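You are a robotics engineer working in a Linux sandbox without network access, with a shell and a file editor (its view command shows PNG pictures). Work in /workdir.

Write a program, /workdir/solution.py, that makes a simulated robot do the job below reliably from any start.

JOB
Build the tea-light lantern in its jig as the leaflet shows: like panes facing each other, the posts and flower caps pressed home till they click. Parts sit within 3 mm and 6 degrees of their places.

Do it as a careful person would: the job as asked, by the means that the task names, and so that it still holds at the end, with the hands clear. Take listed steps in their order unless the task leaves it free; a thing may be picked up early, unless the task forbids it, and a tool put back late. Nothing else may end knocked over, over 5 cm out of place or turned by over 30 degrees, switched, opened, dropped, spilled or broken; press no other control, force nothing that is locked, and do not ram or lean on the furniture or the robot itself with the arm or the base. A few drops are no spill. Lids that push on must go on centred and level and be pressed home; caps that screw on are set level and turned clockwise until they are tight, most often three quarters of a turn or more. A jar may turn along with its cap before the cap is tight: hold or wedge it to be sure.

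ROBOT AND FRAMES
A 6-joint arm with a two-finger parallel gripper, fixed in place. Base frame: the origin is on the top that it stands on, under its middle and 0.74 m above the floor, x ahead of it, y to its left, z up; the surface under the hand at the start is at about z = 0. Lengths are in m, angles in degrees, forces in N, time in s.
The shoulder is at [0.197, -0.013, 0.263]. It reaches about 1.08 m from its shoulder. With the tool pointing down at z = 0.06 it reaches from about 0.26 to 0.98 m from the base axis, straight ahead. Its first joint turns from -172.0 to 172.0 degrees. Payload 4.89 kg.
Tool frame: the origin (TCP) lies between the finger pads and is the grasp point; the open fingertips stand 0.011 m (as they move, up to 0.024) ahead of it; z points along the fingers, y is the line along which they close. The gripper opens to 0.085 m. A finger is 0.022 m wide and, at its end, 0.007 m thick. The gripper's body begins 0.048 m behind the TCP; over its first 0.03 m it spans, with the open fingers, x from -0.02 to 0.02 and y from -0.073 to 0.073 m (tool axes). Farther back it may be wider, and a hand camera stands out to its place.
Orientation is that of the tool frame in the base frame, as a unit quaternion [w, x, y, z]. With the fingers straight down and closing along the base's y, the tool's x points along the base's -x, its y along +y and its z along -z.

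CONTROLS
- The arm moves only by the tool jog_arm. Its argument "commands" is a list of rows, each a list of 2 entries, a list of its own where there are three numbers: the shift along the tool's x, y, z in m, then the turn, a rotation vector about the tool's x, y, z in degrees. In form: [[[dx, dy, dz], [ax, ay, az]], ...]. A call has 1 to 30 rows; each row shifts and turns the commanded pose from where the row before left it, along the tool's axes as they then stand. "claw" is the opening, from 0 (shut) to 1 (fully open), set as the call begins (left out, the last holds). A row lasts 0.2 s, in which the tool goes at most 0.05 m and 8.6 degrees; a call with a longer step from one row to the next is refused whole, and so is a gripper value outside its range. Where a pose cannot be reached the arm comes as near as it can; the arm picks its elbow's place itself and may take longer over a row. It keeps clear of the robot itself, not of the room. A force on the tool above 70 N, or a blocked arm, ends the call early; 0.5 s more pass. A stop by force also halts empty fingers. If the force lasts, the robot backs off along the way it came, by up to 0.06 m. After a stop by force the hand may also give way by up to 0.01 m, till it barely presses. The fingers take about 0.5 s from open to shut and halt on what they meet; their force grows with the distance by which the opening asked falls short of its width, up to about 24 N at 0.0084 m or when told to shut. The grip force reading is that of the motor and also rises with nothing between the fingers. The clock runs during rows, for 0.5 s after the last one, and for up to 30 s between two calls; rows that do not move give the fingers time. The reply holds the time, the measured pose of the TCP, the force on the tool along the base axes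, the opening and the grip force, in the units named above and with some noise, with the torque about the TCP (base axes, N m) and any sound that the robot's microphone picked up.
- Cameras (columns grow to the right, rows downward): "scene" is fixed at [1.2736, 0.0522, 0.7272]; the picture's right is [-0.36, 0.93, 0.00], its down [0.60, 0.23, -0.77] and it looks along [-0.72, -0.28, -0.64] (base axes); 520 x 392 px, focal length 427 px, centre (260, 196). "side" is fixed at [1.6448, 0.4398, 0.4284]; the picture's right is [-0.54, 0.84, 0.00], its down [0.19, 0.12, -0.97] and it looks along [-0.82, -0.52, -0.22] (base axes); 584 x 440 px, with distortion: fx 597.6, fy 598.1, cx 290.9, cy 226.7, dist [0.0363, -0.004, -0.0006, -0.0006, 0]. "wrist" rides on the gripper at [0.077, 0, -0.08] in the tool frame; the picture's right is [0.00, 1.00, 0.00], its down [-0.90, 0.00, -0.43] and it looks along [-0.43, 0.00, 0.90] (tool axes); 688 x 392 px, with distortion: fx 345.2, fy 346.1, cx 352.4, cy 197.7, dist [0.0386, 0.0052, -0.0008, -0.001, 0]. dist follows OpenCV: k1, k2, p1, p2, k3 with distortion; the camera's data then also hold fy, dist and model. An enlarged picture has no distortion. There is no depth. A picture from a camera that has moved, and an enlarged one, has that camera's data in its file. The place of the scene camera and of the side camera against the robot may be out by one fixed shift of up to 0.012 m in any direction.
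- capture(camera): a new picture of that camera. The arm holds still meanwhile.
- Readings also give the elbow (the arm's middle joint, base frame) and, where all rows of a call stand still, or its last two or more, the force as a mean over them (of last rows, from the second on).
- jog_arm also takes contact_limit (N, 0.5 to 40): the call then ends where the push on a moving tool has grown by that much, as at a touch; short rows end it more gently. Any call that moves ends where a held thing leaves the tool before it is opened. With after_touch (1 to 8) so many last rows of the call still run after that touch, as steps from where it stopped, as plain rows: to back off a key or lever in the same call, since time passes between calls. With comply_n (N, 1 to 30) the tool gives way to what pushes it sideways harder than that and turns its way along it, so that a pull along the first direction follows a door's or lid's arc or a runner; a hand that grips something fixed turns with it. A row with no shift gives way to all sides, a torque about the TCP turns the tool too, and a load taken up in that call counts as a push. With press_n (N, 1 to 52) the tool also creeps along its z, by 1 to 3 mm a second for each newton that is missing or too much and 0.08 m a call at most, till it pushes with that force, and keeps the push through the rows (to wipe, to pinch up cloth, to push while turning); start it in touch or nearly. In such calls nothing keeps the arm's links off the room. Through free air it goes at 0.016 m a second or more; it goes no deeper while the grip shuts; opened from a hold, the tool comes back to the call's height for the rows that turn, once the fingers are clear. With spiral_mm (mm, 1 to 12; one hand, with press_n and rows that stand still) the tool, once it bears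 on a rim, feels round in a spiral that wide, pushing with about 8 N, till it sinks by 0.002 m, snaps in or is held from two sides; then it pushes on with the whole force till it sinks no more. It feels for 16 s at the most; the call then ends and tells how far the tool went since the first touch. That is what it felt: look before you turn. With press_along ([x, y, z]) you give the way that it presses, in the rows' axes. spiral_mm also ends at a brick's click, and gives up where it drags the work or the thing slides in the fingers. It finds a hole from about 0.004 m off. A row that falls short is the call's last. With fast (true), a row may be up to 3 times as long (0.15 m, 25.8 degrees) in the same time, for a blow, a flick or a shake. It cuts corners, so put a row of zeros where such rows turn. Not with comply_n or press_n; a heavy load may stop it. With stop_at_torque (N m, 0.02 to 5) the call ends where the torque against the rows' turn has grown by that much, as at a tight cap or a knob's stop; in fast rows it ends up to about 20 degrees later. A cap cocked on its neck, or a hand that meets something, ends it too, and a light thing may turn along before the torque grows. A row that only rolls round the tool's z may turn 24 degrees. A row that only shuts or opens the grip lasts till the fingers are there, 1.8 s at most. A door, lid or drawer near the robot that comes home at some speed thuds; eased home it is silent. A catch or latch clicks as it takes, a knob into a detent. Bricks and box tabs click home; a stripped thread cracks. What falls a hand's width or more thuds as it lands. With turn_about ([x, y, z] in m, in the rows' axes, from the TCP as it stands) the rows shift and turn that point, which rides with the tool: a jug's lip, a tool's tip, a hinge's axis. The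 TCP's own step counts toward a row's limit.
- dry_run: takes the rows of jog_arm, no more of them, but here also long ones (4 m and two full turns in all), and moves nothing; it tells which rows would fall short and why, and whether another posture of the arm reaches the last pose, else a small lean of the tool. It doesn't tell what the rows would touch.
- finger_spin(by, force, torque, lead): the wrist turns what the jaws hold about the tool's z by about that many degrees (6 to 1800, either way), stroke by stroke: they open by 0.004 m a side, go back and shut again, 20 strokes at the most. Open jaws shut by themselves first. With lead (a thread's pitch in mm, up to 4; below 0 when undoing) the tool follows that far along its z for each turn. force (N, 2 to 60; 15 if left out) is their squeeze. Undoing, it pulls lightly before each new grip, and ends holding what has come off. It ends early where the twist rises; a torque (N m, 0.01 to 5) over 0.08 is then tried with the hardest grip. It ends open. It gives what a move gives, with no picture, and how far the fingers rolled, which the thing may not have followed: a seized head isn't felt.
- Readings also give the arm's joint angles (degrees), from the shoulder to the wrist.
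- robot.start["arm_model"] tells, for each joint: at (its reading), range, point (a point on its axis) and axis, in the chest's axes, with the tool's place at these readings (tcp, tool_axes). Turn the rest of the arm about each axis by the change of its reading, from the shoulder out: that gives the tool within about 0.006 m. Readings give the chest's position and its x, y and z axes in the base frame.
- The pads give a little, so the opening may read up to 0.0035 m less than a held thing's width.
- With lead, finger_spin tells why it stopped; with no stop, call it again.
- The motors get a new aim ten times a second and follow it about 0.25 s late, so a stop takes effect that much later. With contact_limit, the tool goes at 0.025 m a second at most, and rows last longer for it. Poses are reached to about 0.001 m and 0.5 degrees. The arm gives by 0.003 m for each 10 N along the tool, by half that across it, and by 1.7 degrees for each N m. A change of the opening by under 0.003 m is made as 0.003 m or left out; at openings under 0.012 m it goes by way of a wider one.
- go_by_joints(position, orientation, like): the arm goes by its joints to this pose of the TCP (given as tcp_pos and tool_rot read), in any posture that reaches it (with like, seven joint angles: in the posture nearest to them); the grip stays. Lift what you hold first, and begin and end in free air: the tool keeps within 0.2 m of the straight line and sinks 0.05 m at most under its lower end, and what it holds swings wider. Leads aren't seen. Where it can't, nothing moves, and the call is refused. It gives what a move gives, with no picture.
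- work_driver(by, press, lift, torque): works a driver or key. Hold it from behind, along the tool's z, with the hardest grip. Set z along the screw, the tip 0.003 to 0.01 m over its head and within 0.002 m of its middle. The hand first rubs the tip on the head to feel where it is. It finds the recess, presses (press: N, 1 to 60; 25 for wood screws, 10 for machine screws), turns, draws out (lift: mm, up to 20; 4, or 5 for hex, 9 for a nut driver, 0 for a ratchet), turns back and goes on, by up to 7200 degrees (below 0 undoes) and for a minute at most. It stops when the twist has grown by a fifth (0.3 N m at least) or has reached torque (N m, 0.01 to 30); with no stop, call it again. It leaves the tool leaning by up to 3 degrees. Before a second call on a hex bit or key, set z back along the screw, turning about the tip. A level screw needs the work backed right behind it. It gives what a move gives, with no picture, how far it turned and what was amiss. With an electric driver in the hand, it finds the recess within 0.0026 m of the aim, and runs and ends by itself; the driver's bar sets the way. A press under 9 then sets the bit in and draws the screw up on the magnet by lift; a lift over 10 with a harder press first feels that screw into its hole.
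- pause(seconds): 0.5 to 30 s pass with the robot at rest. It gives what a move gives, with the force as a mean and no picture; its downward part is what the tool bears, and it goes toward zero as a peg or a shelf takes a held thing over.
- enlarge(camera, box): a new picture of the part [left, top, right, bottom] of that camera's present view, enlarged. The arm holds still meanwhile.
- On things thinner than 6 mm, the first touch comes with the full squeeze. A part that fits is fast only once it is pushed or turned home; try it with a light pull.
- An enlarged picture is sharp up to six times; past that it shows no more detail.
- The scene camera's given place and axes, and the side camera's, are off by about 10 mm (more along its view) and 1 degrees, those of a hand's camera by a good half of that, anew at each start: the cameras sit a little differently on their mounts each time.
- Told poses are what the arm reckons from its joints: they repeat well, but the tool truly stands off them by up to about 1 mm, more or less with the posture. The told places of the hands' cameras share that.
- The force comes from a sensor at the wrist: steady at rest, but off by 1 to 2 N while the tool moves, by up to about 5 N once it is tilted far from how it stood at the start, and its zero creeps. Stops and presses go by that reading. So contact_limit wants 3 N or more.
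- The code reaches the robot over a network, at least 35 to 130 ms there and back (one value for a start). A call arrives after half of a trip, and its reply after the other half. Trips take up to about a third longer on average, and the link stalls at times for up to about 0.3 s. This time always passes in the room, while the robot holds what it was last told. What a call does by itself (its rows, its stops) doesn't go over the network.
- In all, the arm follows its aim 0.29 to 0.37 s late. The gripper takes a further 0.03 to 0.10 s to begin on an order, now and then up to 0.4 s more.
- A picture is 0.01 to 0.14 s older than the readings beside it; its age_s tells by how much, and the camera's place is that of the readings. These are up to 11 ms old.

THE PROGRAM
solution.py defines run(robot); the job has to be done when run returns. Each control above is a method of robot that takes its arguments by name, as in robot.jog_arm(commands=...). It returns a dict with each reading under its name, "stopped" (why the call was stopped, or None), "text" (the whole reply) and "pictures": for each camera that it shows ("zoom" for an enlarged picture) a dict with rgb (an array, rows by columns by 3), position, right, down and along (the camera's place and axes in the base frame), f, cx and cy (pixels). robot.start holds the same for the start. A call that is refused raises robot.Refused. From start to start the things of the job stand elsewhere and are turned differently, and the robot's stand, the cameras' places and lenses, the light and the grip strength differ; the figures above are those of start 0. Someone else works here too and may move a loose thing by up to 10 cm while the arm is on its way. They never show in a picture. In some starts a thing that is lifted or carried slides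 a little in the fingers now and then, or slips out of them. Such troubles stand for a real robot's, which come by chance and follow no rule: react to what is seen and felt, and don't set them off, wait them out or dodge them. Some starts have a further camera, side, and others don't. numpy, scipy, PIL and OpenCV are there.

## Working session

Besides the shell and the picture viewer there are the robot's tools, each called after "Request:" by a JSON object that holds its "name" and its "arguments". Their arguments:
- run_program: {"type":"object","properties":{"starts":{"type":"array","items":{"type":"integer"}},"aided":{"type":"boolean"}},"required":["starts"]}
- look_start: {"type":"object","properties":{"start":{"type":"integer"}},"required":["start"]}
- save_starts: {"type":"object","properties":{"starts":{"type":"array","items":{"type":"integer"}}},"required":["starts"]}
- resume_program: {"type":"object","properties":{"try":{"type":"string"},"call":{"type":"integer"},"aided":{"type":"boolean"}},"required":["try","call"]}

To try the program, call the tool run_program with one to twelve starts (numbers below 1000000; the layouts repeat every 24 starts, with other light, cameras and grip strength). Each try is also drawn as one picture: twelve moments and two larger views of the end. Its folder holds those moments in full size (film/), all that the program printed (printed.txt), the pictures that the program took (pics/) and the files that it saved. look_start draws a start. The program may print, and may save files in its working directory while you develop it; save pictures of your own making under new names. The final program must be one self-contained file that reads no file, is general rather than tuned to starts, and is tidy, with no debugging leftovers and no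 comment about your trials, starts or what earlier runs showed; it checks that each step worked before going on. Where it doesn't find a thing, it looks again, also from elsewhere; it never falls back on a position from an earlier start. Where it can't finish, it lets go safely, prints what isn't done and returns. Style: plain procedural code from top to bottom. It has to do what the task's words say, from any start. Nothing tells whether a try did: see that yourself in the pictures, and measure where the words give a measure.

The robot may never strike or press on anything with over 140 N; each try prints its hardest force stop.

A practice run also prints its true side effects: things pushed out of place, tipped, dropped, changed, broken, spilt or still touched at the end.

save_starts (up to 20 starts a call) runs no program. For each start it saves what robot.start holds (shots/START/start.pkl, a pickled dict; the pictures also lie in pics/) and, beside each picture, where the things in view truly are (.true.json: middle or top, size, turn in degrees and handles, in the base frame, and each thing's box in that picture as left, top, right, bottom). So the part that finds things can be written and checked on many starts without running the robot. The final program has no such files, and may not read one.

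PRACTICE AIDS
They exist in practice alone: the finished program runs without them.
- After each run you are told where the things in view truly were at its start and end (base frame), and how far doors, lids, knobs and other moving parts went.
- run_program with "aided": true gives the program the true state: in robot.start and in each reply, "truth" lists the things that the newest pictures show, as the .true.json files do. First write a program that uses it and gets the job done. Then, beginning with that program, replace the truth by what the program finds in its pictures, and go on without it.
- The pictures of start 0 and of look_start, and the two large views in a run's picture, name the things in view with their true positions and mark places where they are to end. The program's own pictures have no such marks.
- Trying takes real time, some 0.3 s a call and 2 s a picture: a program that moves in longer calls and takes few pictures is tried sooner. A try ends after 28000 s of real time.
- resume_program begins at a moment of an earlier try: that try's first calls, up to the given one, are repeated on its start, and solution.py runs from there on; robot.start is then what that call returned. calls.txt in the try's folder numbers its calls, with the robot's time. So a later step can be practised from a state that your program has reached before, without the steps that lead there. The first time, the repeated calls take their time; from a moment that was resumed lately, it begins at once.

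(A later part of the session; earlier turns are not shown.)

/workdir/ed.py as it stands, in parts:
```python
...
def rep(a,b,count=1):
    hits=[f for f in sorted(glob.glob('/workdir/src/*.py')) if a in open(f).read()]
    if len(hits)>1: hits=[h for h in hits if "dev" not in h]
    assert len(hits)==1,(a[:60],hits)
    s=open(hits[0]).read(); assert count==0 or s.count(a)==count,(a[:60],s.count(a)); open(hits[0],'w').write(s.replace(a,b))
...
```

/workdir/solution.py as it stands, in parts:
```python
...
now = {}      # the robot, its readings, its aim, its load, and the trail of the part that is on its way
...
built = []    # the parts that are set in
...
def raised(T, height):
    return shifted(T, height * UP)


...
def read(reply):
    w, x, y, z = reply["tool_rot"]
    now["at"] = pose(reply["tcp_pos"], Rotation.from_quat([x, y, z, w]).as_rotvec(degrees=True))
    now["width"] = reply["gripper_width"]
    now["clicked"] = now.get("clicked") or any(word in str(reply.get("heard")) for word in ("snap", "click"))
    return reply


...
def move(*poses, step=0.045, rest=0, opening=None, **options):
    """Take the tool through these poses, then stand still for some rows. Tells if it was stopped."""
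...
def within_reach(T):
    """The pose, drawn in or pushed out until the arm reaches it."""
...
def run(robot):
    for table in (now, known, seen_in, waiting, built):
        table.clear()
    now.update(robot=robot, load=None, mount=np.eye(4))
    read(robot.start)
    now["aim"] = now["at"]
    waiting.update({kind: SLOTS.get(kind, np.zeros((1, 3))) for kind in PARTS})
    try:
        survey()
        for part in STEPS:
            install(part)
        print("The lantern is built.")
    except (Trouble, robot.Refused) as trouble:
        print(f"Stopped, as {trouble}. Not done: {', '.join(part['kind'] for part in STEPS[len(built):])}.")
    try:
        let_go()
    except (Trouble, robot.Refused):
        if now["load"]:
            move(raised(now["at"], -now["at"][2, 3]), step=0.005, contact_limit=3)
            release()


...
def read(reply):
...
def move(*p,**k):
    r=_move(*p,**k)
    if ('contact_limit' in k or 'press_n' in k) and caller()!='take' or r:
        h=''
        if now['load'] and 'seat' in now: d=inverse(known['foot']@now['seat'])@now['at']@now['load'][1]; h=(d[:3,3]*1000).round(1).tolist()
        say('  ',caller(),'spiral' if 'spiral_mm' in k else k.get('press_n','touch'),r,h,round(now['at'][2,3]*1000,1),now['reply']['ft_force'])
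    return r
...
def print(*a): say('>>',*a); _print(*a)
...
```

```bash
cd /workdir && (python3 sim.py $(seq 0 11) > o1.txt 2>&1 & python3 sim.py $(seq 12 23) > o2.txt 2>&1; wait); cat o1.txt o2.txt | grep -v '^    ' | tr '\n' ' '; python3 rep.py 046 | cut -c1-170 | head -60
```

```text
0 The lantern is built. 1 The lantern is built. 2 The lantern is built. 3 The lantern is built. 4 The lantern is built. 5 The lantern is built. 6 The lantern is built. 7 The lantern is built. 8 The lantern is built. 9 The lantern is built. 10 The lantern is built. 11 The lantern is built. 12 The lantern is built. 13 The lantern is built. 14 The lantern is built. 15 The lantern is built. 16 The lantern is built. 17 The lantern is built. 18 The lantern is built. 19 The lantern is built. 20 The lantern is built. 21 The lantern is built. 22 The lantern is built. 23 The lantern is built. == 046_start98
tea   87 set_in touch True [-0.1,-0.6,4.1] 60.6 [0.4,1.3,0.6]
roof  360 #68 measure_lantern [-0.5,-0.5,0.0] [0.0,0.0,-0.5] 0.16 
cap  417 #77 measure_load [-0.0,0.1,-0.2] [1.6,0.1,-0.0] 1.00 | true-est [0.5,-0.4,0.3] t2
cap  493 >> The lantern is built.
== 046_start99
post  189 set_in spiral True [0.6,-1.5,1.8] 112.7 [-0.8,0.1,1.6]
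pane  247 #49 measure_load [-0.0,0.0,-2.9] [0.0,0.2,-0.1] 0.86 | true-est [-0.1,-0.6,1.3] t0
pane  313 #58 measure_load [-0.0,-0.0,2.9] [0.0,-0.0,-0.0] 0.88 | true-est [-0.7,-0.2,-3.5] t0
roof  362 #67 approach [-0.7,0.8,0.0] [0.0,0.0,-0.0] 0.42 | true-est [0.2,-0.5,0.5] t0
roof  376 #69 measure_lantern [-0.2,0.7,0.0] [0.0,0.0,0.5] 0.16 
cap  402 #73 measure_load [-0.0,0.0,0.6] [1.6,-0.5,0.0] 1.00 | true-est [0.2,-0.9,0.1] t2
cap  463 #83 measure_load [-0.0,0.0,0.3] [1.6,-0.0,-0.0] 1.00 | true-est [0.2,-0.8,-0.4] t2
cap  510 >> The lantern is built.
== 046_start100
cup  45 #11 look pane 0.42,post 0.79 d24,cup 0.97 d6
cup  63 #16 approach [-0.0,0.0,0.0] [0.0,0.0,0.0] 0.00 | true-est [32.4,-41.8,0.5] t0
tea   110 set_in touch True [0.6,-0.7,5.1] 61.1 [0.5,0.4,3.4]
post  166 #35 measure_load [0.1,0.3,-2.9] [0.0,0.1,-0.0] 0.70 | true-est [-0.5,-0.5,0.4] t0
post  234 #47 measure_load [0.0,0.4,0.1] [0.1,2.3,0.0] 0.51 | true-est [2.5,-0.9,0.4] t0
post  234 #48 measure_load [-0.0,0.0,-0.0] [-0.1,-3.4,-0.0] 0.68 | true-est [0.4,-0.9,0.4] t0
pane  274 set_in touch True [0.9,-0.8,6.9] 117.9 [-0.9,0.6,2.5]
pane  298 #58 measure_load [0.1,0.1,-3.8] [0.1,-0.2,-0.1] 0.88 | true-est [-0.1,-0.7,1.6] t0
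pane  328 #63 measure_load [0.1,0.2,-3.9] [-0.0,-0.2,-0.1] 0.67 | true-est [0.5,0.1,-0.4] t0
roof  388 #74 measure_lantern [0.6,-1.0,0.0] [0.0,0.0,1.3] 0.13 
cap  530 >> The lantern is built.
== 046_start101
tea   91 set_in touch True [0.0,0.4,3.9] 62.5 [-1.6,-0.5,0.6]
post  137 set_in spiral False [-1.0,-0.4,0.6] 111.7 [-2.7,-4.1,8.9]
pane  322 #58 measure_load [-0.0,0.2,-2.9] [0.0,0.1,-0.1] 0.72 | true-est [0.6,0.2,-3.9] t0
pane  330 set_in touch True [0.5,-0.6,3.8] 117.5 [-0.2,-0.1,1.0]
roof  384 #69 measure_lantern [0.1,-0.4,0.0] [0.0,0.0,0.1] 0.17 
cap  440 #78 measure_load [-0.0,-0.1,0.9] [-1.7,-0.6,0.0] 0.90 | true-est [0.5,-0.1,0.6] t2
cap  471 #83 measure_load [0.0,0.1,2.3] [-5.5,-0.2,0.0] 1.00 | true-est [-0.0,0.5,-0.5] t7
cap  501 #88 measure_load [-0.0,-0.1,-0.4] [-1.5,-0.9,0.0] 0.82 | true-est [0.0,0.8,1.0] t1
cap  514 >> The lantern is built.
== 046_start102
cup  64 ! thud stopped in row 8: the held thing left the tool; the commande [0.5248,-0.333,0.1946]
cup  64 DROP from [408.0,-418.0,0.0]
cup  64 [([0.479,-0.374,0.006],0)]
cup  64 [([0.479,-0.374,0.006],0)]
cup  64 >> The cup: it slipped out of the fingers.
cup  70 #17 is_seated [-0.4,0.1,0.0] [0.0,0.0,-0.0] 0.15 
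cup  82 NOTE #20 stray 3 views [525.0,-333.0] 0.74 [478.0,-374.0,6.0] t 1 | true-est [-0.5,-0.4,-0.3] t0
cup  96 NOTE #23 stray 3 views [478.0,-374.0] 0.84 [479.0,-374.0,6.0] t 0 | true-est [-0.2,-0.1,0.3] t0
cup  96 NOTE grip [ 479. -374.] tilt 0.0 low 0.003 roll 143 stretch 0.445 room [ 6. 31. 37.]
post  179 set_in spiral True [-0.6,-1.1,0.6] 111.6 [0.5,0.2,1.3]
post  275 #53 measure_load [-0.0,0.3,0.3] [-0.1,1.9,0.0] 0.54 | true-est [1.0,-0.3,-0.0] t0
post  275 #54 measure_load [-0.0,0.0,0.0] [-0.2,-2.4,0.0] 0.97 | true-est [-0.5,-0.2,-0.0] t0
post  299 set_in spiral False [-1.3,-1.1,1.5] 115.2 [1.5,-0.2,8.3]
pane  329 #59 measure_load [-0.0,0.2,2.8] [-0.0,0.1,-0.1] 0.78 | true-est [0.4,-0.4,-2.9] t0
pane  411 #73 approach [-0.1,-0.5,0.0] [-1.0,0.0,0.7] 0.48 | true-est [-0.6,-0.1,0.0] t2
roof  451 #80 measure_lantern [0.3,0.2,0.0] [0.0,0.0,-0.3] 0.14 
cap  544 #94 measure_load [0.0,-0.1,0.2] [-1.4,0.2,0.0] 0.93 | true-est [-0.1,0.3,-0.2] t1
cap  591 >> The lantern is built.
== 046_start103
tea   94 set_in touch True [-0.0,-0.1,3.8] 60.8 [-0.3,0.2,0.9]
post  116 #24 measure_load [0.0,0.1,-1.2] [0.0,2.6,0.0] 0.78 | true-est [1.1,-0.2,0.8] t1
post  116 #25 measure_load [0.0,0.0,0.0] [-0.2,-2.2,0.0] 0.69 | true-est [-0.2,-0.1,0.8] t1
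post  179 #37 measure_load [0.0,0.0,0.0] [0.0,-0.1,-0.0] 0.51 | true-est [-0.9,0.1,1.3] t0
```

```bash
cd /workdir && rm -rf src_v6 && cp -r src src_v6 && cat src/[0-9]*.py > solution.py && cp solution.py final_a.py && python3 -m py_compile solution.py && awk 'length>120' solution.py | wc -l; grep -n -i -E "truth|debug|dev\b|trial|start [0-9]|open\(|pickle|import " solution.py; md5sum solution.py
```

```text
0
6:import cv2
7:import numpy as np
8:from scipy.ndimage import gaussian_filter1d
9:from scipy.optimize import least_squares
10:from scipy.spatial.transform import Rotation
332:    def varied(trial):
333:        values[free] = trial
336:    def misses(trial):
337:        moved, mount = varied(trial)
342:        return np.concatenate(parts + [np.repeat(0.1 * trial / spans[free], 50)])
916bdd77f91ed9b9939bfad7b1823155  solution.py
```

Request:
{"name": "run_program", "arguments": {"starts": [110,111,112,113,114,115,116,117,118,119,120,121]}}

```text
start 110: the program ran to its end; ended at 559 s after 342 calls; force stops 0; side effects: none; picture: runs/047_start110/film.png
truly, at the start (base frame, m): brass cup middle [0.111, -0.45, 0.006], turned -131.0 degrees; pink tea light middle [0.166, -0.62, 0.008], turned 136.0 degrees; orange pane middle [0.288, -0.801, 0.054], turned -91.0 degrees; blue pane middle [0.286, -0.916, 0.054], turned -91.0 degrees; orange pane middle [0.343, -0.917, 0.054], turned -91.0 degrees; blue pane middle [0.344, -0.802, 0.054], turned -91.0 degrees; roof frame middle [0.394, -0.322, 0.011], turned 4.0 degrees; corner post middle [0.175, -0.766, 0.068], turned -89.0 degrees; corner post middle [0.176, -0.821, 0.068], turned -89.0 degrees; corner post middle [0.177, -0.876, 0.068], turned -89.0 degrees; corner post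 middle [0.178, -0.931, 0.068], turned -89.0 degrees; flower cap middle [0.265, -0.159, 0.026], turned -72.0 degrees; flower cap middle [0.314, -0.143, 0.026], turned -22.0 degrees; flower cap middle [0.363, -0.126, 0.026], turned 28.0 degrees; flower cap middle [0.413, -0.11, 0.026], turned 78.0 degrees; lantern foot middle [0.285, -0.55, 0.02], turned -90.0 degrees
truly, at the end (base frame, m): brass cup middle [0.285, -0.551, 0.033], turned -118.0 degrees; pink tea light middle [0.285, -0.55, 0.037], turned 137.0 degrees; orange pane middle [0.332, -0.55, 0.075], turned -90.0 degrees; blue pane middle [0.284, -0.598, 0.075], turned 0.0 degrees; orange pane middle [0.237, -0.551, 0.075], turned -90.0 degrees; blue pane middle [0.284, -0.502, 0.075], turned 180.0 degrees; roof frame middle [0.284, -0.551, 0.136], turned 0.0 degrees; corner post middle [0.333, -0.502, 0.075], turned -90.0 degrees; corner post middle [0.333, -0.598, 0.075], turned -90.0 degrees; corner post middle [0.237, -0.502, 0.075], turned -90.0 degrees; corner post middle [0.237, -0.598, 0.075], turned 0.0 degrees; flower cap middle [0.236, -0.599, 0.144], turned -120.0 degrees; flower cap middle [0.236, -0.503, 0.144], turned -56.0 degrees; flower cap middle [0.332, -0.503, 0.144], turned 11.0 degrees; flower cap middle [0.332, -0.599, 0.144], turned 45.0 degrees; lantern foot middle [0.285, -0.55, 0.02], turned -90.0 degrees
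The lantern is built.

start 111: the program ran to its end; ended at 519 s after 339 calls; force stops 0; side effects: none; picture: runs/047_start111/film.png
truly, at the start (base frame, m): brass cup middle [0.722, -0.217, 0.006], turned 25.0 degrees; pink tea light middle [0.476, -0.148, 0.008], turned -67.0 degrees; orange pane middle [0.307, -0.409, 0.054], turned 171.0 degrees; blue pane middle [0.194, -0.392, 0.054], turned 171.0 degrees; orange pane middle [0.185, -0.448, 0.054], turned 171.0 degrees; blue pane middle [0.299, -0.465, 0.054], turned 171.0 degrees; roof frame middle [0.718, -0.341, 0.011], turned 171.0 degrees; corner post middle [0.313, -0.182, 0.068], turned -160.0 degrees; corner post middle [0.261, -0.201, 0.068], turned -160.0 degrees; corner post middle [0.21, -0.22, 0.068], turned -160.0 degrees; corner post middle [0.158, -0.24, 0.068], turned -160.0 degrees; flower cap middle [0.935, -0.195, 0.026], turned -178.0 degrees; flower cap middle [0.937, -0.247, 0.026], turned -128.0 degrees; flower cap middle [0.939, -0.299, 0.026], turned -78.0 degrees; flower cap middle [0.94, -0.351, 0.026], turned -28.0 degrees; lantern foot middle [0.55, -0.285, 0.02], turned 180.0 degrees
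truly, at the end (base frame, m): brass cup middle [0.551, -0.285, 0.033], turned 12.0 degrees; pink tea light middle [0.55, -0.285, 0.037], turned -99.0 degrees; orange pane middle [0.55, -0.333, 0.075], turned -179.0 degrees; blue pane middle [0.502, -0.285, 0.075], turned -89.0 degrees; orange pane middle [0.55, -0.237, 0.075], turned -180.0 degrees; blue pane middle [0.599, -0.285, 0.075], turned -89.0 degrees; roof frame middle [0.551, -0.286, 0.136], turned -180.0 degrees; corner post middle [0.503, -0.334, 0.075], turned -180.0 degrees; corner post middle [0.599, -0.333, 0.075], turned -90.0 degrees; corner post middle [0.598, -0.237, 0.075], turned -89.0 degrees; corner post middle [0.502, -0.238, 0.075], turned -90.0 degrees; flower cap middle [0.503, -0.334, 0.144], turned 165.0 degrees; flower cap middle [0.599, -0.333, 0.144], turned -160.0 degrees; flower cap middle [0.503, -0.238, 0.144], turned -111.0 degrees; flower cap middle [0.599, -0.237, 0.144], turned -59.0 degrees; lantern foot middle [0.55, -0.285, 0.02], turned -180.0 degrees
The lantern is built.

start 112: the program ran to its end; ended at 491 s after 335 calls; force stops 0; side effects: none; picture: runs/047_start112/film.png
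truly, at the start (base frame, m): brass cup middle [0.525, 0.437, 0.006], turned 87.0 degrees; pink tea light middle [0.834, 0.643, 0.008], turned 172.0 degrees; orange pane middle [0.437, 0.021, 0.054], turned -152.0 degrees; blue pane middle [0.336, -0.034, 0.054], turned -152.0 degrees; orange pane middle [0.363, -0.084, 0.054], turned -152.0 degrees; blue pane middle [0.464, -0.029, 0.054], turned -152.0 degrees; roof frame middle [0.859, 0.267, 0.011], turned -145.0 degrees; corner post middle [0.346, 0.306, 0.068], turned -114.0 degrees; corner post middle [0.323, 0.256, 0.068], turned -114.0 degrees; corner post middle [0.3, 0.206, 0.068], turned -114.0 degrees; corner post middle [0.277, 0.156, 0.068], turned -114.0 degrees; flower cap middle [0.625, 0.559, 0.026], turned -118.0 degrees; flower cap middle [0.671, 0.534, 0.026], turned -68.0 degrees; flower cap middle [0.717, 0.509, 0.026], turned -18.0 degrees; flower cap middle [0.763, 0.485, 0.026], turned 32.0 degrees; lantern foot middle [0.555, 0.223, 0.02], turned -135.0 degrees
truly, at the end (base frame, m): brass cup middle [0.555, 0.223, 0.033], turned 67.0 degrees; pink tea light middle [0.556, 0.222, 0.037], turned -172.0 degrees; orange pane middle [0.59, 0.189, 0.075], turned -135.0 degrees; blue pane middle [0.522, 0.189, 0.075], turned -45.0 degrees; orange pane middle [0.521, 0.256, 0.075], turned -135.0 degrees; blue pane middle [0.59, 0.257, 0.075], turned -44.0 degrees; roof frame middle [0.556, 0.224, 0.136], turned -135.0 degrees; corner post middle [0.556, 0.155, 0.075], turned -134.0 degrees; corner post middle [0.623, 0.223, 0.075], turned -135.0 degrees; corner post middle [0.555, 0.291, 0.075], turned -135.0 degrees; corner post middle [0.488, 0.223, 0.075], turned -135.0 degrees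; flower cap middle [0.556, 0.156, 0.144], turned -149.0 degrees; flower cap middle [0.556, 0.292, 0.144], turned -100.0 degrees; flower cap middle [0.488, 0.223, 0.144], turned -20.0 degrees; flower cap middle [0.624, 0.224, 0.144], turned 14.0 degrees; lantern foot middle [0.556, 0.223, 0.02], turned -135.0 degrees
The lantern is built.

start 113: the program ran to its end; ended at 503 s after 338 calls; force stops 0; side effects: none; picture: runs/047_start113/film.png
truly, at the start (base frame, m): brass cup middle [0.468, 0.32, 0.006], turned 84.0 degrees; pink tea light middle [0.669, 0.044, 0.008], turned -179.0 degrees; orange pane middle [0.543, 0.003, 0.054], turned -139.0 degrees; blue pane middle [0.456, -0.072, 0.054], turned -139.0 degrees; orange pane middle [0.494, -0.116, 0.054], turned -139.0 degrees; blue pane middle [0.581, -0.04, 0.054], turned -139.0 degrees; roof frame middle [0.789, 0.262, 0.011], turned -53.0 degrees; corner post middle [0.462, 0.071, 0.068], turned -128.0 degrees; corner post middle [0.428, 0.027, 0.068], turned -128.0 degrees; corner post middle [0.394, -0.016, 0.068], turned -128.0 degrees; corner post middle [0.36, -0.059, 0.068], turned -128.0 degrees; flower cap middle [0.804, 0.491, 0.026], turned -148.0 degrees; flower cap middle [0.832, 0.447, 0.026], turned -98.0 degrees; flower cap middle [0.859, 0.403, 0.026], turned -48.0 degrees; flower cap middle [0.886, 0.359, 0.026], turned 2.0 degrees; lantern foot middle [0.59, 0.187, 0.02], turned -135.0 degrees
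truly, at the end (base frame, m): brass cup middle [0.592, 0.188, 0.033], turned 70.0 degrees; pink tea light middle [0.591, 0.188, 0.037], turned -148.0 degrees; orange pane middle [0.557, 0.221, 0.075], turned -135.0 degrees; blue pane middle [0.558, 0.154, 0.075], turned -45.0 degrees; orange pane middle [0.625, 0.154, 0.075], turned -135.0 degrees; blue pane middle [0.626, 0.221, 0.075], turned -45.0 degrees; roof frame middle [0.592, 0.187, 0.136], turned -45.0 degrees; corner post middle [0.659, 0.187, 0.075], turned -135.0 degrees; corner post middle [0.591, 0.255, 0.075], turned -135.0 degrees; corner post middle [0.591, 0.12, 0.075], turned -135.0 degrees; corner post middle [0.523, 0.188, 0.075], turned -45.0 degrees; flower cap middle [0.524, 0.188, 0.144], turned -149.0 degrees; flower cap middle [0.592, 0.255, 0.144], turned -115.0 degrees; flower cap middle [0.66, 0.187, 0.144], turned -50.0 degrees; flower cap middle [0.592, 0.12, 0.144], turned -15.0 degrees; lantern foot middle [0.591, 0.187, 0.02], turned -135.0 degrees
The lantern is built.

start 114: the program ran to its end; ended at 523 s after 337 calls; force stops 0; side effects: none; picture: runs/047_start114/film.png
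truly, at the start (base frame, m): brass cup middle [0.418, -0.444, 0.006], turned -3.0 degrees; pink tea light middle [0.372, -0.236, 0.008], turned 118.0 degrees; orange pane middle [0.333, -0.771, 0.054], turned -66.0 degrees; blue pane middle [0.379, -0.876, 0.054], turned -66.0 degrees; orange pane middle [0.431, -0.853, 0.054], turned -66.0 degrees; blue pane middle [0.385, -0.748, 0.054], turned -66.0 degrees; roof frame middle [0.307, -0.358, 0.011], turned 2.0 degrees; corner post middle [0.085, -0.722, 0.068], turned -81.0 degrees; corner post middle [0.094, -0.776, 0.068], turned -81.0 degrees; corner post middle [0.103, -0.83, 0.068], turned -81.0 degrees; corner post middle [0.111, -0.885, 0.068], turned -81.0 degrees; flower cap middle [0.25, -0.132, 0.026], turned -98.0 degrees; flower cap middle [0.302, -0.139, 0.026], turned -48.0 degrees; flower cap middle [0.353, -0.146, 0.026], turned 2.0 degrees; flower cap middle [0.405, -0.153, 0.026], turned 52.0 degrees; post stand middle [0.098, -0.803, 0.01], turned -81.0 degrees
truly, at the end (base frame, m): brass cup middle [0.287, -0.551, 0.033], turned -16.0 degrees; pink tea light middle [0.287, -0.551, 0.037], turned 102.0 degrees; orange pane middle [0.333, -0.551, 0.075], turned -90.0 degrees; blue pane middle [0.285, -0.599, 0.075], turned 0.0 degrees; orange pane middle [0.238, -0.551, 0.075], turned -90.0 degrees; blue pane middle [0.285, -0.503, 0.075], turned 0.0 degrees; roof frame middle [0.285, -0.551, 0.136], turned 0.0 degrees; corner post middle [0.238, -0.503, 0.075], turned -90.0 degrees; corner post middle [0.333, -0.503, 0.075], turned -90.0 degrees; corner post middle [0.334, -0.599, 0.075], turned -90.0 degrees; corner post middle [0.238, -0.599, 0.075], turned -90.0 degrees; flower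 cap middle [0.237, -0.599, 0.144], turned -105.0 degrees; flower cap middle [0.237, -0.503, 0.144], turned -55.0 degrees; flower cap middle [0.333, -0.503, 0.144], turned -4.0 degrees; flower cap middle [0.333, -0.599, 0.144], turned 45.0 degrees; lantern foot middle [0.286, -0.551, 0.02], turned -90.0 degrees
The lantern is built.

start 115: the program ran to its end; ended at 537 s after 341 calls; force stops 0; side effects: none; picture: runs/047_start115/film.png
truly, at the start (base frame, m): brass cup middle [0.541, 0.485, 0.006], turned -15.0 degrees; pink tea light middle [0.708, 0.445, 0.008], turned 95.0 degrees; orange pane middle [0.462, -0.024, 0.054], turned -125.0 degrees; blue pane middle [0.396, -0.118, 0.054], turned -125.0 degrees; orange pane middle [0.442, -0.151, 0.054], turned -125.0 degrees; blue pane middle [0.508, -0.057, 0.054], turned -125.0 degrees; roof frame middle [0.785, 0.331, 0.011], turned 73.0 degrees; corner post middle [0.383, 0.152, 0.068], turned -117.0 degrees; corner post middle [0.358, 0.103, 0.068], turned -117.0 degrees; corner post middle [0.333, 0.054, 0.068], turned -117.0 degrees; corner post middle [0.308, 0.005, 0.068], turned -117.0 degrees; flower cap middle [0.831, 0.501, 0.026], turned -139.0 degrees; flower cap middle [0.865, 0.461, 0.026], turned -89.0 degrees; flower cap middle [0.899, 0.422, 0.026], turned -39.0 degrees; flower cap middle [0.933, 0.383, 0.026], turned 11.0 degrees; lantern foot middle [0.59, 0.187, 0.02], turned -135.0 degrees
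truly, at the end (base frame, m): brass cup middle [0.591, 0.188, 0.033], turned -45.0 degrees; pink tea light middle [0.592, 0.188, 0.037], turned 52.0 degrees; orange pane middle [0.626, 0.153, 0.075], turned -135.0 degrees; blue pane middle [0.557, 0.154, 0.075], turned -45.0 degrees; orange pane middle [0.558, 0.222, 0.075], turned -135.0 degrees; blue pane middle [0.625, 0.221, 0.075], turned -45.0 degrees; roof frame middle [0.592, 0.187, 0.136], turned 45.0 degrees; corner post middle [0.591, 0.119, 0.075], turned -135.0 degrees; corner post middle [0.659, 0.187, 0.075], turned -135.0 degrees; corner post middle [0.591, 0.255, 0.075], turned -136.0 degrees; corner post middle [0.523, 0.188, 0.075], turned -45.0 degrees; flower cap middle [0.592, 0.12, 0.144], turned -165.0 degrees; flower cap middle [0.66, 0.187, 0.144], turned -114.0 degrees; flower cap middle [0.524, 0.188, 0.144], turned -50.0 degrees; flower cap middle [0.592, 0.255, 0.144], turned 30.0 degrees; lantern foot middle [0.591, 0.187, 0.02], turned -135.0 degrees
The lantern is built.

start 116: the program ran to its end; ended at 521 s after 358 calls; force stops 0; side effects: none; picture: runs/047_start116/film.png
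truly, at the start (base frame, m): brass cup middle [0.43, 0.313, 0.006], turned 99.0 degrees; pink tea light middle [0.689, 0.122, 0.008], turned 3.0 degrees; orange pane middle [0.482, 0.076, 0.054], turned -133.0 degrees; blue pane middle [0.404, -0.009, 0.054], turned -133.0 degrees; orange pane middle [0.446, -0.047, 0.054], turned -133.0 degrees; blue pane middle [0.524, 0.037, 0.054], turned -133.0 degrees; roof frame middle [0.835, 0.284, 0.011], turned -133.0 degrees; corner post middle [0.406, 0.176, 0.068], turned -157.0 degrees; corner post middle [0.355, 0.155, 0.068], turned -157.0 degrees; corner post middle [0.305, 0.134, 0.068], turned -157.0 degrees; corner post middle [0.254, 0.112, 0.068], turned -157.0 degrees; flower cap middle [0.725, 0.529, 0.026], turned -170.0 degrees; flower cap middle [0.734, 0.478, 0.026], turned -120.0 degrees; flower cap middle [0.742, 0.427, 0.026], turned -70.0 degrees; flower cap middle [0.751, 0.375, 0.026], turned -20.0 degrees; post stand middle [0.33, 0.144, 0.01], turned -157.0 degrees
truly, at the end (base frame, m): brass cup middle [0.591, 0.187, 0.033], turned 33.0 degrees; pink tea light middle [0.59, 0.187, 0.037], turned 4.0 degrees; orange pane middle [0.624, 0.154, 0.075], turned -135.0 degrees; blue pane middle [0.556, 0.153, 0.075], turned -45.0 degrees; orange pane middle [0.557, 0.221, 0.075], turned -135.0 degrees; blue pane middle [0.625, 0.221, 0.075], turned -45.0 degrees; roof frame middle [0.59, 0.187, 0.136], turned -135.0 degrees; corner post middle [0.591, 0.119, 0.075], turned -135.0 degrees; corner post middle [0.658, 0.187, 0.075], turned -135.0 degrees; corner post middle [0.591, 0.255, 0.075], turned -135.0 degrees; corner post middle [0.523, 0.187, 0.075], turned -135.0 degrees; flower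 cap middle [0.523, 0.187, 0.144], turned 138.0 degrees; flower cap middle [0.59, 0.255, 0.144], turned -131.0 degrees; flower cap middle [0.658, 0.188, 0.144], turned -95.0 degrees; flower cap middle [0.591, 0.12, 0.144], turned -45.0 degrees; lantern foot middle [0.591, 0.187, 0.02], turned -135.0 degrees
The cup: it slipped out of the fingers.
The lantern is built.

start 117: the program ran to its end; ended at 511 s after 338 calls; force stops 0; side effects: none; picture: runs/047_start117/film.png
truly, at the start (base frame, m): brass cup middle [0.665, -0.4, 0.006], turned -118.0 degrees; pink tea light middle [0.792, -0.019, 0.008], turned -12.0 degrees; orange pane middle [0.378, -0.364, 0.054], turned -174.0 degrees; blue pane middle [0.263, -0.377, 0.054], turned -174.0 degrees; orange pane middle [0.27, -0.434, 0.054], turned -174.0 degrees; blue pane middle [0.384, -0.421, 0.054], turned -174.0 degrees; roof frame middle [0.736, -0.262, 0.011], turned -167.0 degrees; corner post middle [0.419, -0.105, 0.068], turned -175.0 degrees; corner post middle [0.365, -0.11, 0.068], turned -175.0 degrees; corner post middle [0.31, -0.114, 0.068], turned -175.0 degrees; corner post middle [0.255, -0.119, 0.068], turned -175.0 degrees; flower cap middle [0.924, -0.181, 0.026], turned -143.0 degrees; flower cap middle [0.955, -0.223, 0.026], turned -93.0 degrees; flower cap middle [0.986, -0.265, 0.026], turned -43.0 degrees; flower cap middle [1.018, -0.306, 0.026], turned 7.0 degrees; post stand middle [0.337, -0.112, 0.01], turned -175.0 degrees
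truly, at the end (base frame, m): brass cup middle [0.55, -0.286, 0.033], turned -119.0 degrees; pink tea light middle [0.55, -0.286, 0.037], turned -56.0 degrees; orange pane middle [0.551, -0.238, 0.075], turned -180.0 degrees; blue pane middle [0.502, -0.286, 0.075], turned -90.0 degrees; orange pane middle [0.55, -0.334, 0.075], turned -180.0 degrees; blue pane middle [0.598, -0.286, 0.075], turned -90.0 degrees; roof frame middle [0.551, -0.286, 0.136], turned -180.0 degrees; corner post middle [0.502, -0.334, 0.075], turned 180.0 degrees; corner post middle [0.598, -0.333, 0.075], turned -180.0 degrees; corner post middle [0.598, -0.237, 0.075], turned -180.0 degrees; corner post middle [0.502, -0.238, 0.075], turned -90.0 degrees; flower cap middle [0.503, -0.334, 0.144], turned -164.0 degrees; flower cap middle [0.599, -0.334, 0.144], turned -129.0 degrees; flower cap middle [0.599, -0.238, 0.144], turned -64.0 degrees; flower cap middle [0.503, -0.238, 0.144], turned -14.0 degrees; lantern foot middle [0.55, -0.286, 0.02], turned -180.0 degrees
The lantern is built.

start 118: the program ran to its end; ended at 596 s after 393 calls; force stops 0; side effects: none; picture: runs/047_start118/film.png
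truly, at the start (base frame, m): brass cup middle [0.437, -0.432, 0.006], turned 28.0 degrees; pink tea light middle [0.789, -0.108, 0.008], turned -111.0 degrees; orange pane middle [0.306, -0.341, 0.054], turned -169.0 degrees; blue pane middle [0.193, -0.363, 0.054], turned -169.0 degrees; orange pane middle [0.204, -0.419, 0.054], turned -169.0 degrees; blue pane middle [0.317, -0.397, 0.054], turned -169.0 degrees; roof frame middle [0.74, -0.249, 0.011], turned -170.0 degrees; corner post middle [0.438, -0.128, 0.068], turned -169.0 degrees; corner post middle [0.384, -0.139, 0.068], turned -169.0 degrees; corner post middle [0.33, -0.15, 0.068], turned -169.0 degrees; corner post middle [0.276, -0.161, 0.068], turned -169.0 degrees; flower cap middle [0.927, -0.192, 0.026], turned -142.0 degrees; flower cap middle [0.959, -0.233, 0.026], turned -92.0 degrees; flower cap middle [0.991, -0.275, 0.026], turned -42.0 degrees; flower cap middle [1.023, -0.316, 0.026], turned 8.0 degrees; pane stand middle [0.255, -0.38, 0.013], turned -169.0 degrees
truly, at the end (base frame, m): brass cup middle [0.55, -0.286, 0.033], turned 44.0 degrees; pink tea light middle [0.55, -0.286, 0.037], turned -156.0 degrees; orange pane middle [0.551, -0.238, 0.075], turned 179.0 degrees; blue pane middle [0.503, -0.286, 0.075], turned -90.0 degrees; orange pane middle [0.55, -0.334, 0.075], turned 180.0 degrees; blue pane middle [0.599, -0.286, 0.075], turned -90.0 degrees; roof frame middle [0.551, -0.286, 0.136], turned 180.0 degrees; corner post middle [0.598, -0.334, 0.075], turned -180.0 degrees; corner post middle [0.502, -0.333, 0.075], turned 180.0 degrees; corner post middle [0.599, -0.238, 0.075], turned 180.0 degrees; corner post middle [0.503, -0.237, 0.075], turned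 -90.0 degrees; flower cap middle [0.503, -0.334, 0.144], turned -165.0 degrees; flower cap middle [0.599, -0.334, 0.144], turned -132.0 degrees; flower cap middle [0.599, -0.238, 0.144], turned -55.0 degrees; flower cap middle [0.503, -0.238, 0.144], turned -22.0 degrees; lantern foot middle [0.55, -0.285, 0.02], turned 180.0 degrees
The pane: it slipped out of the fingers.
The cap: it does not sit right.
The lantern is built.

start 119: the program ran to its end; ended at 504 s after 341 calls; force stops 0; side effects: none; picture: runs/047_start119/film.png
truly, at the start (base frame, m): brass cup middle [0.389, 0.247, 0.006], turned 153.0 degrees; pink tea light middle [0.548, 0.31, 0.008], turned -149.0 degrees; orange pane middle [0.526, -0.04, 0.054], turned -159.0 degrees; blue pane middle [0.419, -0.082, 0.054], turned -159.0 degrees; orange pane middle [0.44, -0.135, 0.054], turned -159.0 degrees; blue pane middle [0.547, -0.093, 0.054], turned -159.0 degrees; roof frame middle [0.811, 0.291, 0.011], turned -125.0 degrees; corner post middle [0.384, 0.086, 0.068], turned -119.0 degrees; corner post middle [0.357, 0.038, 0.068], turned -119.0 degrees; corner post middle [0.331, -0.01, 0.068], turned -119.0 degrees; corner post middle [0.304, -0.058, 0.068], turned -119.0 degrees; flower cap middle [0.814, 0.608, 0.026], turned -171.0 degrees; flower cap middle [0.822, 0.556, 0.026], turned -121.0 degrees; flower cap middle [0.83, 0.505, 0.026], turned -71.0 degrees; flower cap middle [0.838, 0.454, 0.026], turned -21.0 degrees; pane stand middle [0.483, -0.088, 0.013], turned -159.0 degrees
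truly, at the end (base frame, m): brass cup middle [0.591, 0.188, 0.033], turned 136.0 degrees; pink tea light middle [0.591, 0.187, 0.037], turned -148.0 degrees; orange pane middle [0.626, 0.154, 0.075], turned -135.0 degrees; blue pane middle [0.558, 0.154, 0.075], turned -45.0 degrees; orange pane middle [0.558, 0.222, 0.075], turned -135.0 degrees; blue pane middle [0.625, 0.222, 0.075], turned -45.0 degrees; roof frame middle [0.591, 0.188, 0.136], turned -135.0 degrees; corner post middle [0.591, 0.12, 0.075], turned -135.0 degrees; corner post middle [0.659, 0.188, 0.075], turned -135.0 degrees; corner post middle [0.591, 0.256, 0.075], turned -45.0 degrees; corner post middle [0.523, 0.188, 0.075], turned -45.0 degrees; flower cap middle [0.523, 0.188, 0.144], turned 166.0 degrees; flower cap middle [0.591, 0.256, 0.144], turned -145.0 degrees; flower cap middle [0.659, 0.188, 0.144], turned -97.0 degrees; flower cap middle [0.591, 0.121, 0.144], turned -60.0 degrees; lantern foot middle [0.591, 0.188, 0.02], turned -135.0 degrees
The lantern is built.

start 120: the program ran to its end; ended at 503 s after 338 calls; force stops 0; side effects: none; picture: runs/047_start120/film.png
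truly, at the start (base frame, m): brass cup middle [0.488, -0.433, 0.006], turned 7.0 degrees; pink tea light middle [0.929, -0.476, 0.008], turned -53.0 degrees; orange pane middle [0.347, -0.33, 0.054], turned -163.0 degrees; blue pane middle [0.238, -0.364, 0.054], turned -163.0 degrees; orange pane middle [0.255, -0.418, 0.054], turned -163.0 degrees; blue pane middle [0.364, -0.384, 0.054], turned -163.0 degrees; roof frame middle [0.777, -0.285, 0.011], turned -53.0 degrees; corner post middle [0.496, -0.146, 0.068], turned 163.0 degrees; corner post middle [0.443, -0.13, 0.068], turned 163.0 degrees; corner post middle [0.39, -0.114, 0.068], turned 163.0 degrees; corner post middle [0.338, -0.099, 0.068], turned 163.0 degrees; flower cap middle [0.935, -0.227, 0.026], turned 180.0 degrees; flower cap middle [0.935, -0.279, 0.026], turned -130.0 degrees; flower cap middle [0.935, -0.331, 0.026], turned -80.0 degrees; flower cap middle [0.935, -0.383, 0.026], turned -30.0 degrees; post stand middle [0.417, -0.122, 0.01], turned 163.0 degrees
truly, at the end (base frame, m): brass cup middle [0.551, -0.286, 0.033], turned 21.0 degrees; pink tea light middle [0.55, -0.286, 0.037], turned -23.0 degrees; orange pane middle [0.55, -0.334, 0.075], turned -180.0 degrees; blue pane middle [0.503, -0.286, 0.075], turned -90.0 degrees; orange pane middle [0.551, -0.238, 0.075], turned 180.0 degrees; blue pane middle [0.598, -0.285, 0.075], turned -90.0 degrees; roof frame middle [0.551, -0.286, 0.136], turned -90.0 degrees; corner post middle [0.598, -0.238, 0.075], turned 180.0 degrees; corner post middle [0.598, -0.334, 0.075], turned -180.0 degrees; corner post middle [0.502, -0.334, 0.075], turned 180.0 degrees; corner post middle [0.502, -0.238, 0.075], turned 180.0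 degrees; flower cap middle [0.503, -0.334, 0.144], turned 165.0 degrees; flower cap middle [0.599, -0.334, 0.144], turned -144.0 degrees; flower cap middle [0.503, -0.238, 0.144], turned -94.0 degrees; flower cap middle [0.599, -0.238, 0.144], turned -59.0 degrees; lantern foot middle [0.55, -0.286, 0.02], turned 180.0 degrees
The lantern is built.

start 121: the program ran to its end; ended at 613 s after 382 calls; force stops 0; side effects: none; picture: runs/047_start121/film.png
truly, at the start (base frame, m): brass cup middle [0.801, -0.182, 0.006], turned 99.0 degrees; pink tea light middle [1.06, -0.29, 0.008], turned 101.0 degrees; orange pane middle [0.376, -0.397, 0.054], turned -173.0 degrees; blue pane middle [0.262, -0.411, 0.054], turned -173.0 degrees; orange pane middle [0.268, -0.468, 0.054], turned -173.0 degrees; blue pane middle [0.382, -0.454, 0.054], turned -173.0 degrees; roof frame middle [0.543, -0.081, 0.011], turned 176.0 degrees; corner post middle [0.402, -0.294, 0.068], turned -172.0 degrees; corner post middle [0.347, -0.302, 0.068], turned -172.0 degrees; corner post middle [0.293, -0.31, 0.068], turned -172.0 degrees; corner post middle [0.239, -0.317, 0.068], turned -172.0 degrees; flower cap middle [0.941, -0.238, 0.026], turned -180.0 degrees; flower cap middle [0.941, -0.29, 0.026], turned -130.0 degrees; flower cap middle [0.942, -0.342, 0.026], turned -80.0 degrees; flower cap middle [0.942, -0.394, 0.026], turned -30.0 degrees; lantern foot middle [0.55, -0.285, 0.02], turned 180.0 degrees
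truly, at the end (base frame, m): brass cup middle [0.551, -0.285, 0.033], turned 83.0 degrees; pink tea light middle [0.551, -0.286, 0.037], turned 101.0 degrees; orange pane middle [0.551, -0.237, 0.075], turned -180.0 degrees; blue pane middle [0.503, -0.286, 0.075], turned -90.0 degrees; orange pane middle [0.55, -0.334, 0.075], turned 180.0 degrees; blue pane middle [0.599, -0.286, 0.075], turned -90.0 degrees; roof frame middle [0.55, -0.286, 0.136], turned 180.0 degrees; corner post middle [0.502, -0.333, 0.075], turned 180.0 degrees; corner post middle [0.598, -0.334, 0.075], turned 180.0 degrees; corner post middle [0.598, -0.238, 0.075], turned -180.0 degrees; corner post middle [0.502, -0.237, 0.075], turned -90.0 degrees; flower cap middle [0.502, -0.334, 0.144], turned 150.0 degrees; flower cap middle [0.598, -0.334, 0.144], turned -144.0 degrees; flower cap middle [0.502, -0.238, 0.144], turned -111.0 degrees; flower cap middle [0.598, -0.238, 0.144], turned -142.0 degrees; lantern foot middle [0.55, -0.286, 0.02], turned 180.0 degrees
The cap: it slipped out of the fingers.
The cap: the fingers did not close on it.
The lantern is built.
```

View /workdir/runs/047_start118/film.png

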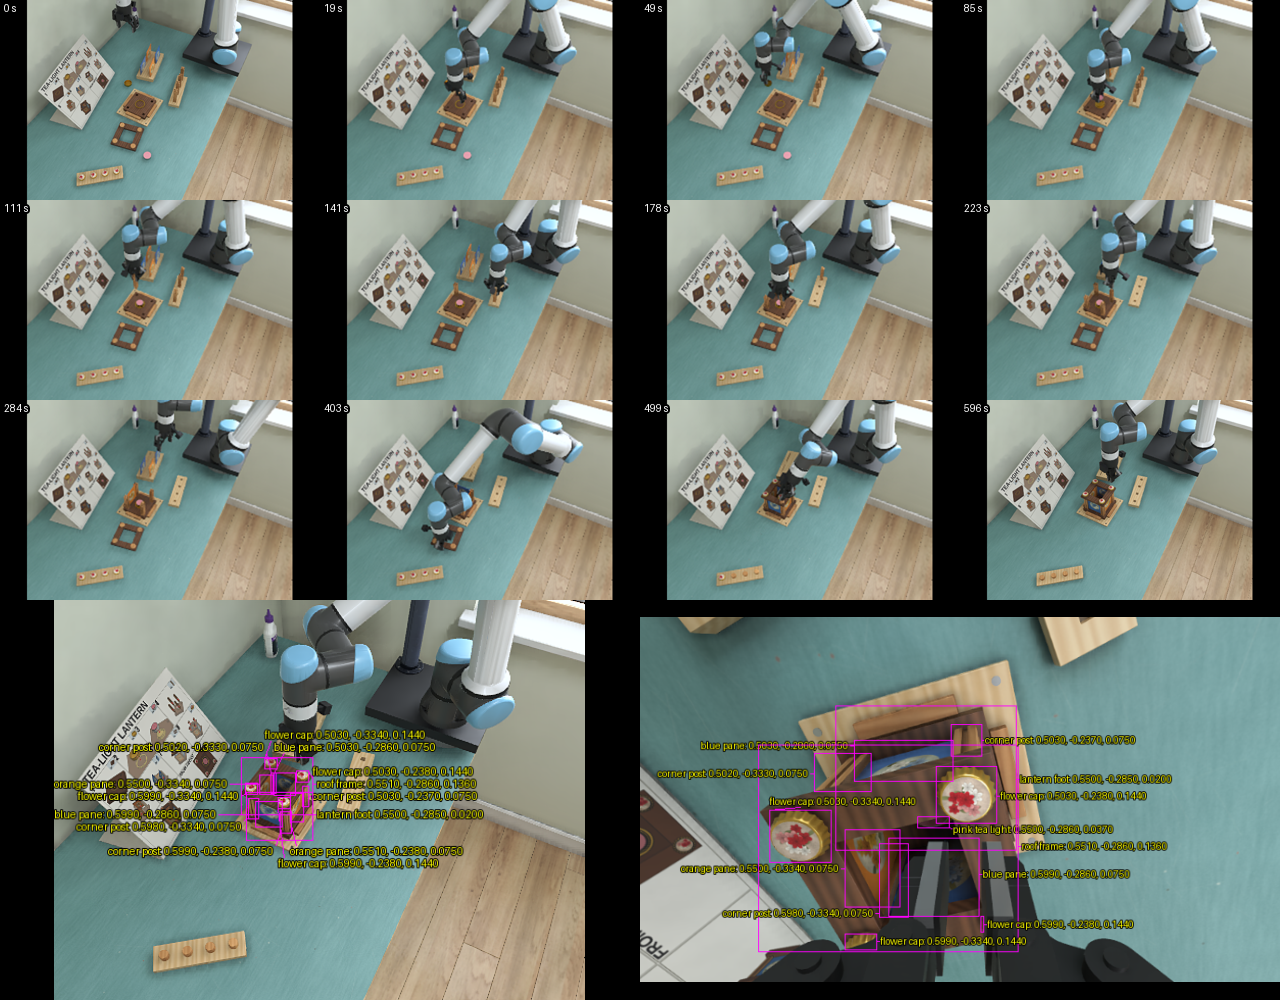

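View /workdir/runs/047_start121/film.png

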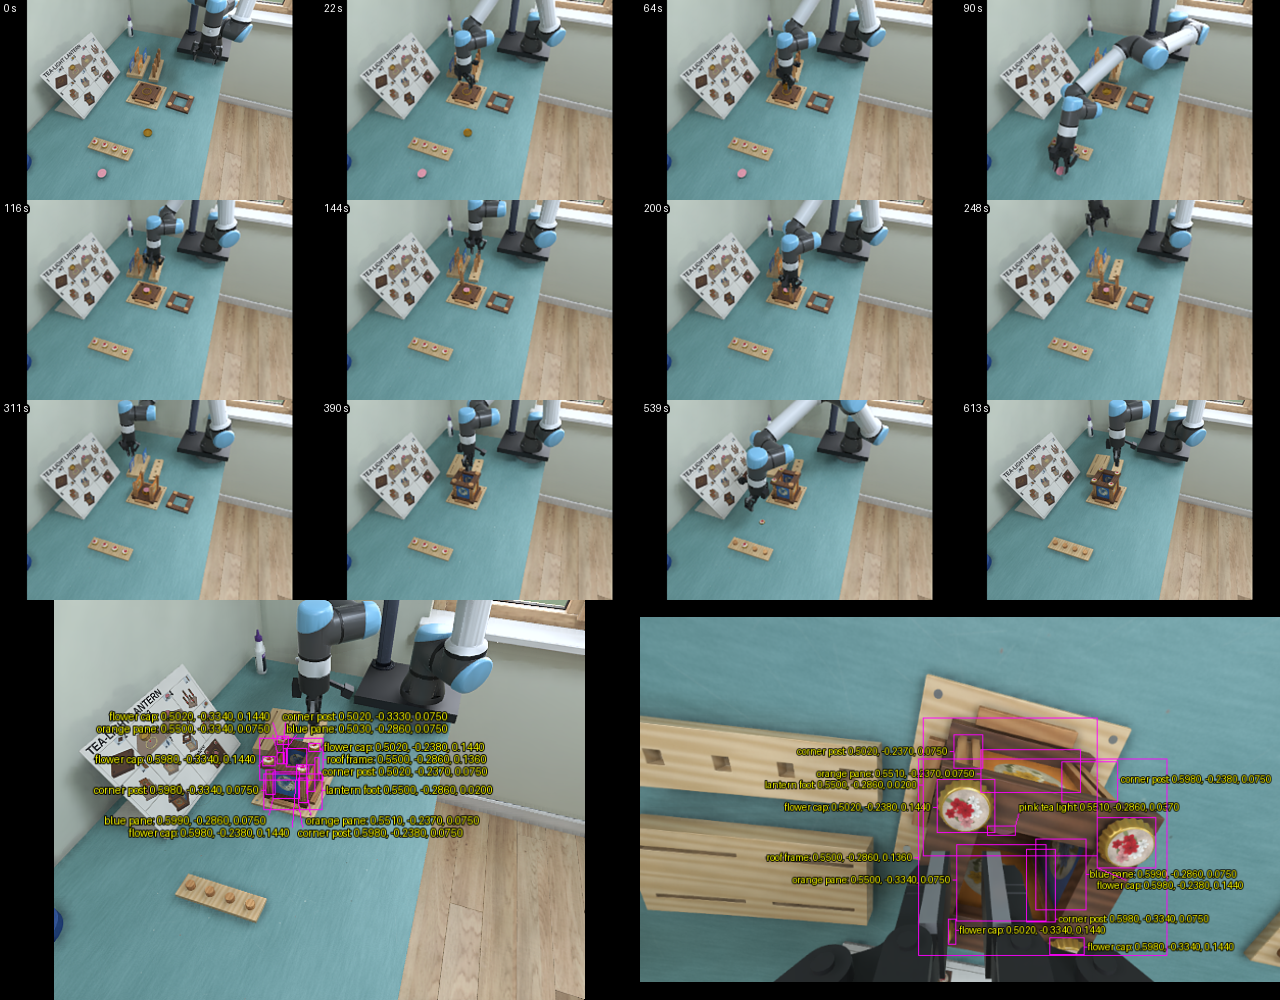

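```bash
cd /workdir && ls runs/047_start118 runs/047_start118/film; ls runs/047_start118/pics | wc -l; df -h . | tail -1
```

```text
runs/047_start118:
calls.txt
film
film.png
pics
printed.txt
solution.py

runs/047_start118/film:
00_0s.png
01_19s.png
02_49s.png
03_85s.png
04_111s.png
05_141s.png
06_178s.png
07_223s.png
08_284s.png
09_403s.png
10_499s.png
11_596s.png
224
/dev/vda        252G   19G   63G  24% /
```

```bash
cd /workdir && python3 - <<'E'
from ed import *
rep('''        print("The lantern is built.")
''','''        move(within_reach(raised(now["at"], 0.1)))
        print("The lantern is built.")
''')
s=open('src/20_edges.py').read().replace('trial','amounts'); open('src/20_edges.py','w').write(s)
E
cat src/[0-9]*.py > solution.py && cp solution.py final_b.py && python3 -m py_compile solution.py && diff final_a.py final_b.py; awk 'length>120' solution.py | wc -l; sed -n '/^def survey/,/^def best_stray/p' solution.py; tail -25 solution.py
```

```text
332,333c332,333
<     def varied(trial):
<         values[free] = trial
---
>     def varied(amounts):
>         values[free] = amounts
336,337c336,337
<     def misses(trial):
<         moved, mount = varied(trial)
---
>     def misses(amounts):
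>         moved, mount = varied(amounts)
342c342
<         return np.concatenate(parts + [np.repeat(0.1 * trial / spans[free], 50)])
---
>         return np.concatenate(parts + [np.repeat(0.1 * amounts / spans[free], 50)])
1382a1383
>         move(within_reach(raised(now["at"], 0.1)))
0
def survey():
    """Find the jig, measure the camera against it, and find everything else."""
    off_the_mast = pose(AXIS) @ spin(max(0, -95 - posture(now["at"])[0])) @ pose(-AXIS) @ now["at"]
    move(*arc(now["at"], raised(off_the_mast, max(0, 0.34 - now["at"][2, 3])), 0))
    for _ in range(3):
        try:
            if guess("foot"):
                for name in wanted():
                    guess(name)
            locate("foot")
            if calibrate():
                seen_in.clear()
                look_round()
                known["foot"] = facing_leaflet(known["foot"])
                return
        except (Trouble, now["robot"].Refused) as trouble:
            print(f"The survey: {trouble}.")
    raise Trouble("the things on the table could not all be found")


def best_stray(part, views, near, hints):
                break
    raise Trouble(f"the {part['kind']} could not be set in")


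def run(robot):
    for table in (now, known, seen_in, waiting, built):
        table.clear()
    now.update(robot=robot, load=None, mount=np.eye(4))
    read(robot.start)
    now["aim"] = now["at"]
    waiting.update({kind: SLOTS.get(kind, np.zeros((1, 3))) for kind in PARTS})
    try:
        survey()
        for part in STEPS:
            install(part)
        move(within_reach(raised(now["at"], 0.1)))
        print("The lantern is built.")
    except (Trouble, robot.Refused) as trouble:
        print(f"Stopped, as {trouble}. Not done: {', '.join(part['kind'] for part in STEPS[len(built):])}.")
    try:
        let_go()
    except (Trouble, robot.Refused):
        if now["load"]:
            move(raised(now["at"], -now["at"][2, 3]), step=0.005, contact_limit=3)
            release()
```

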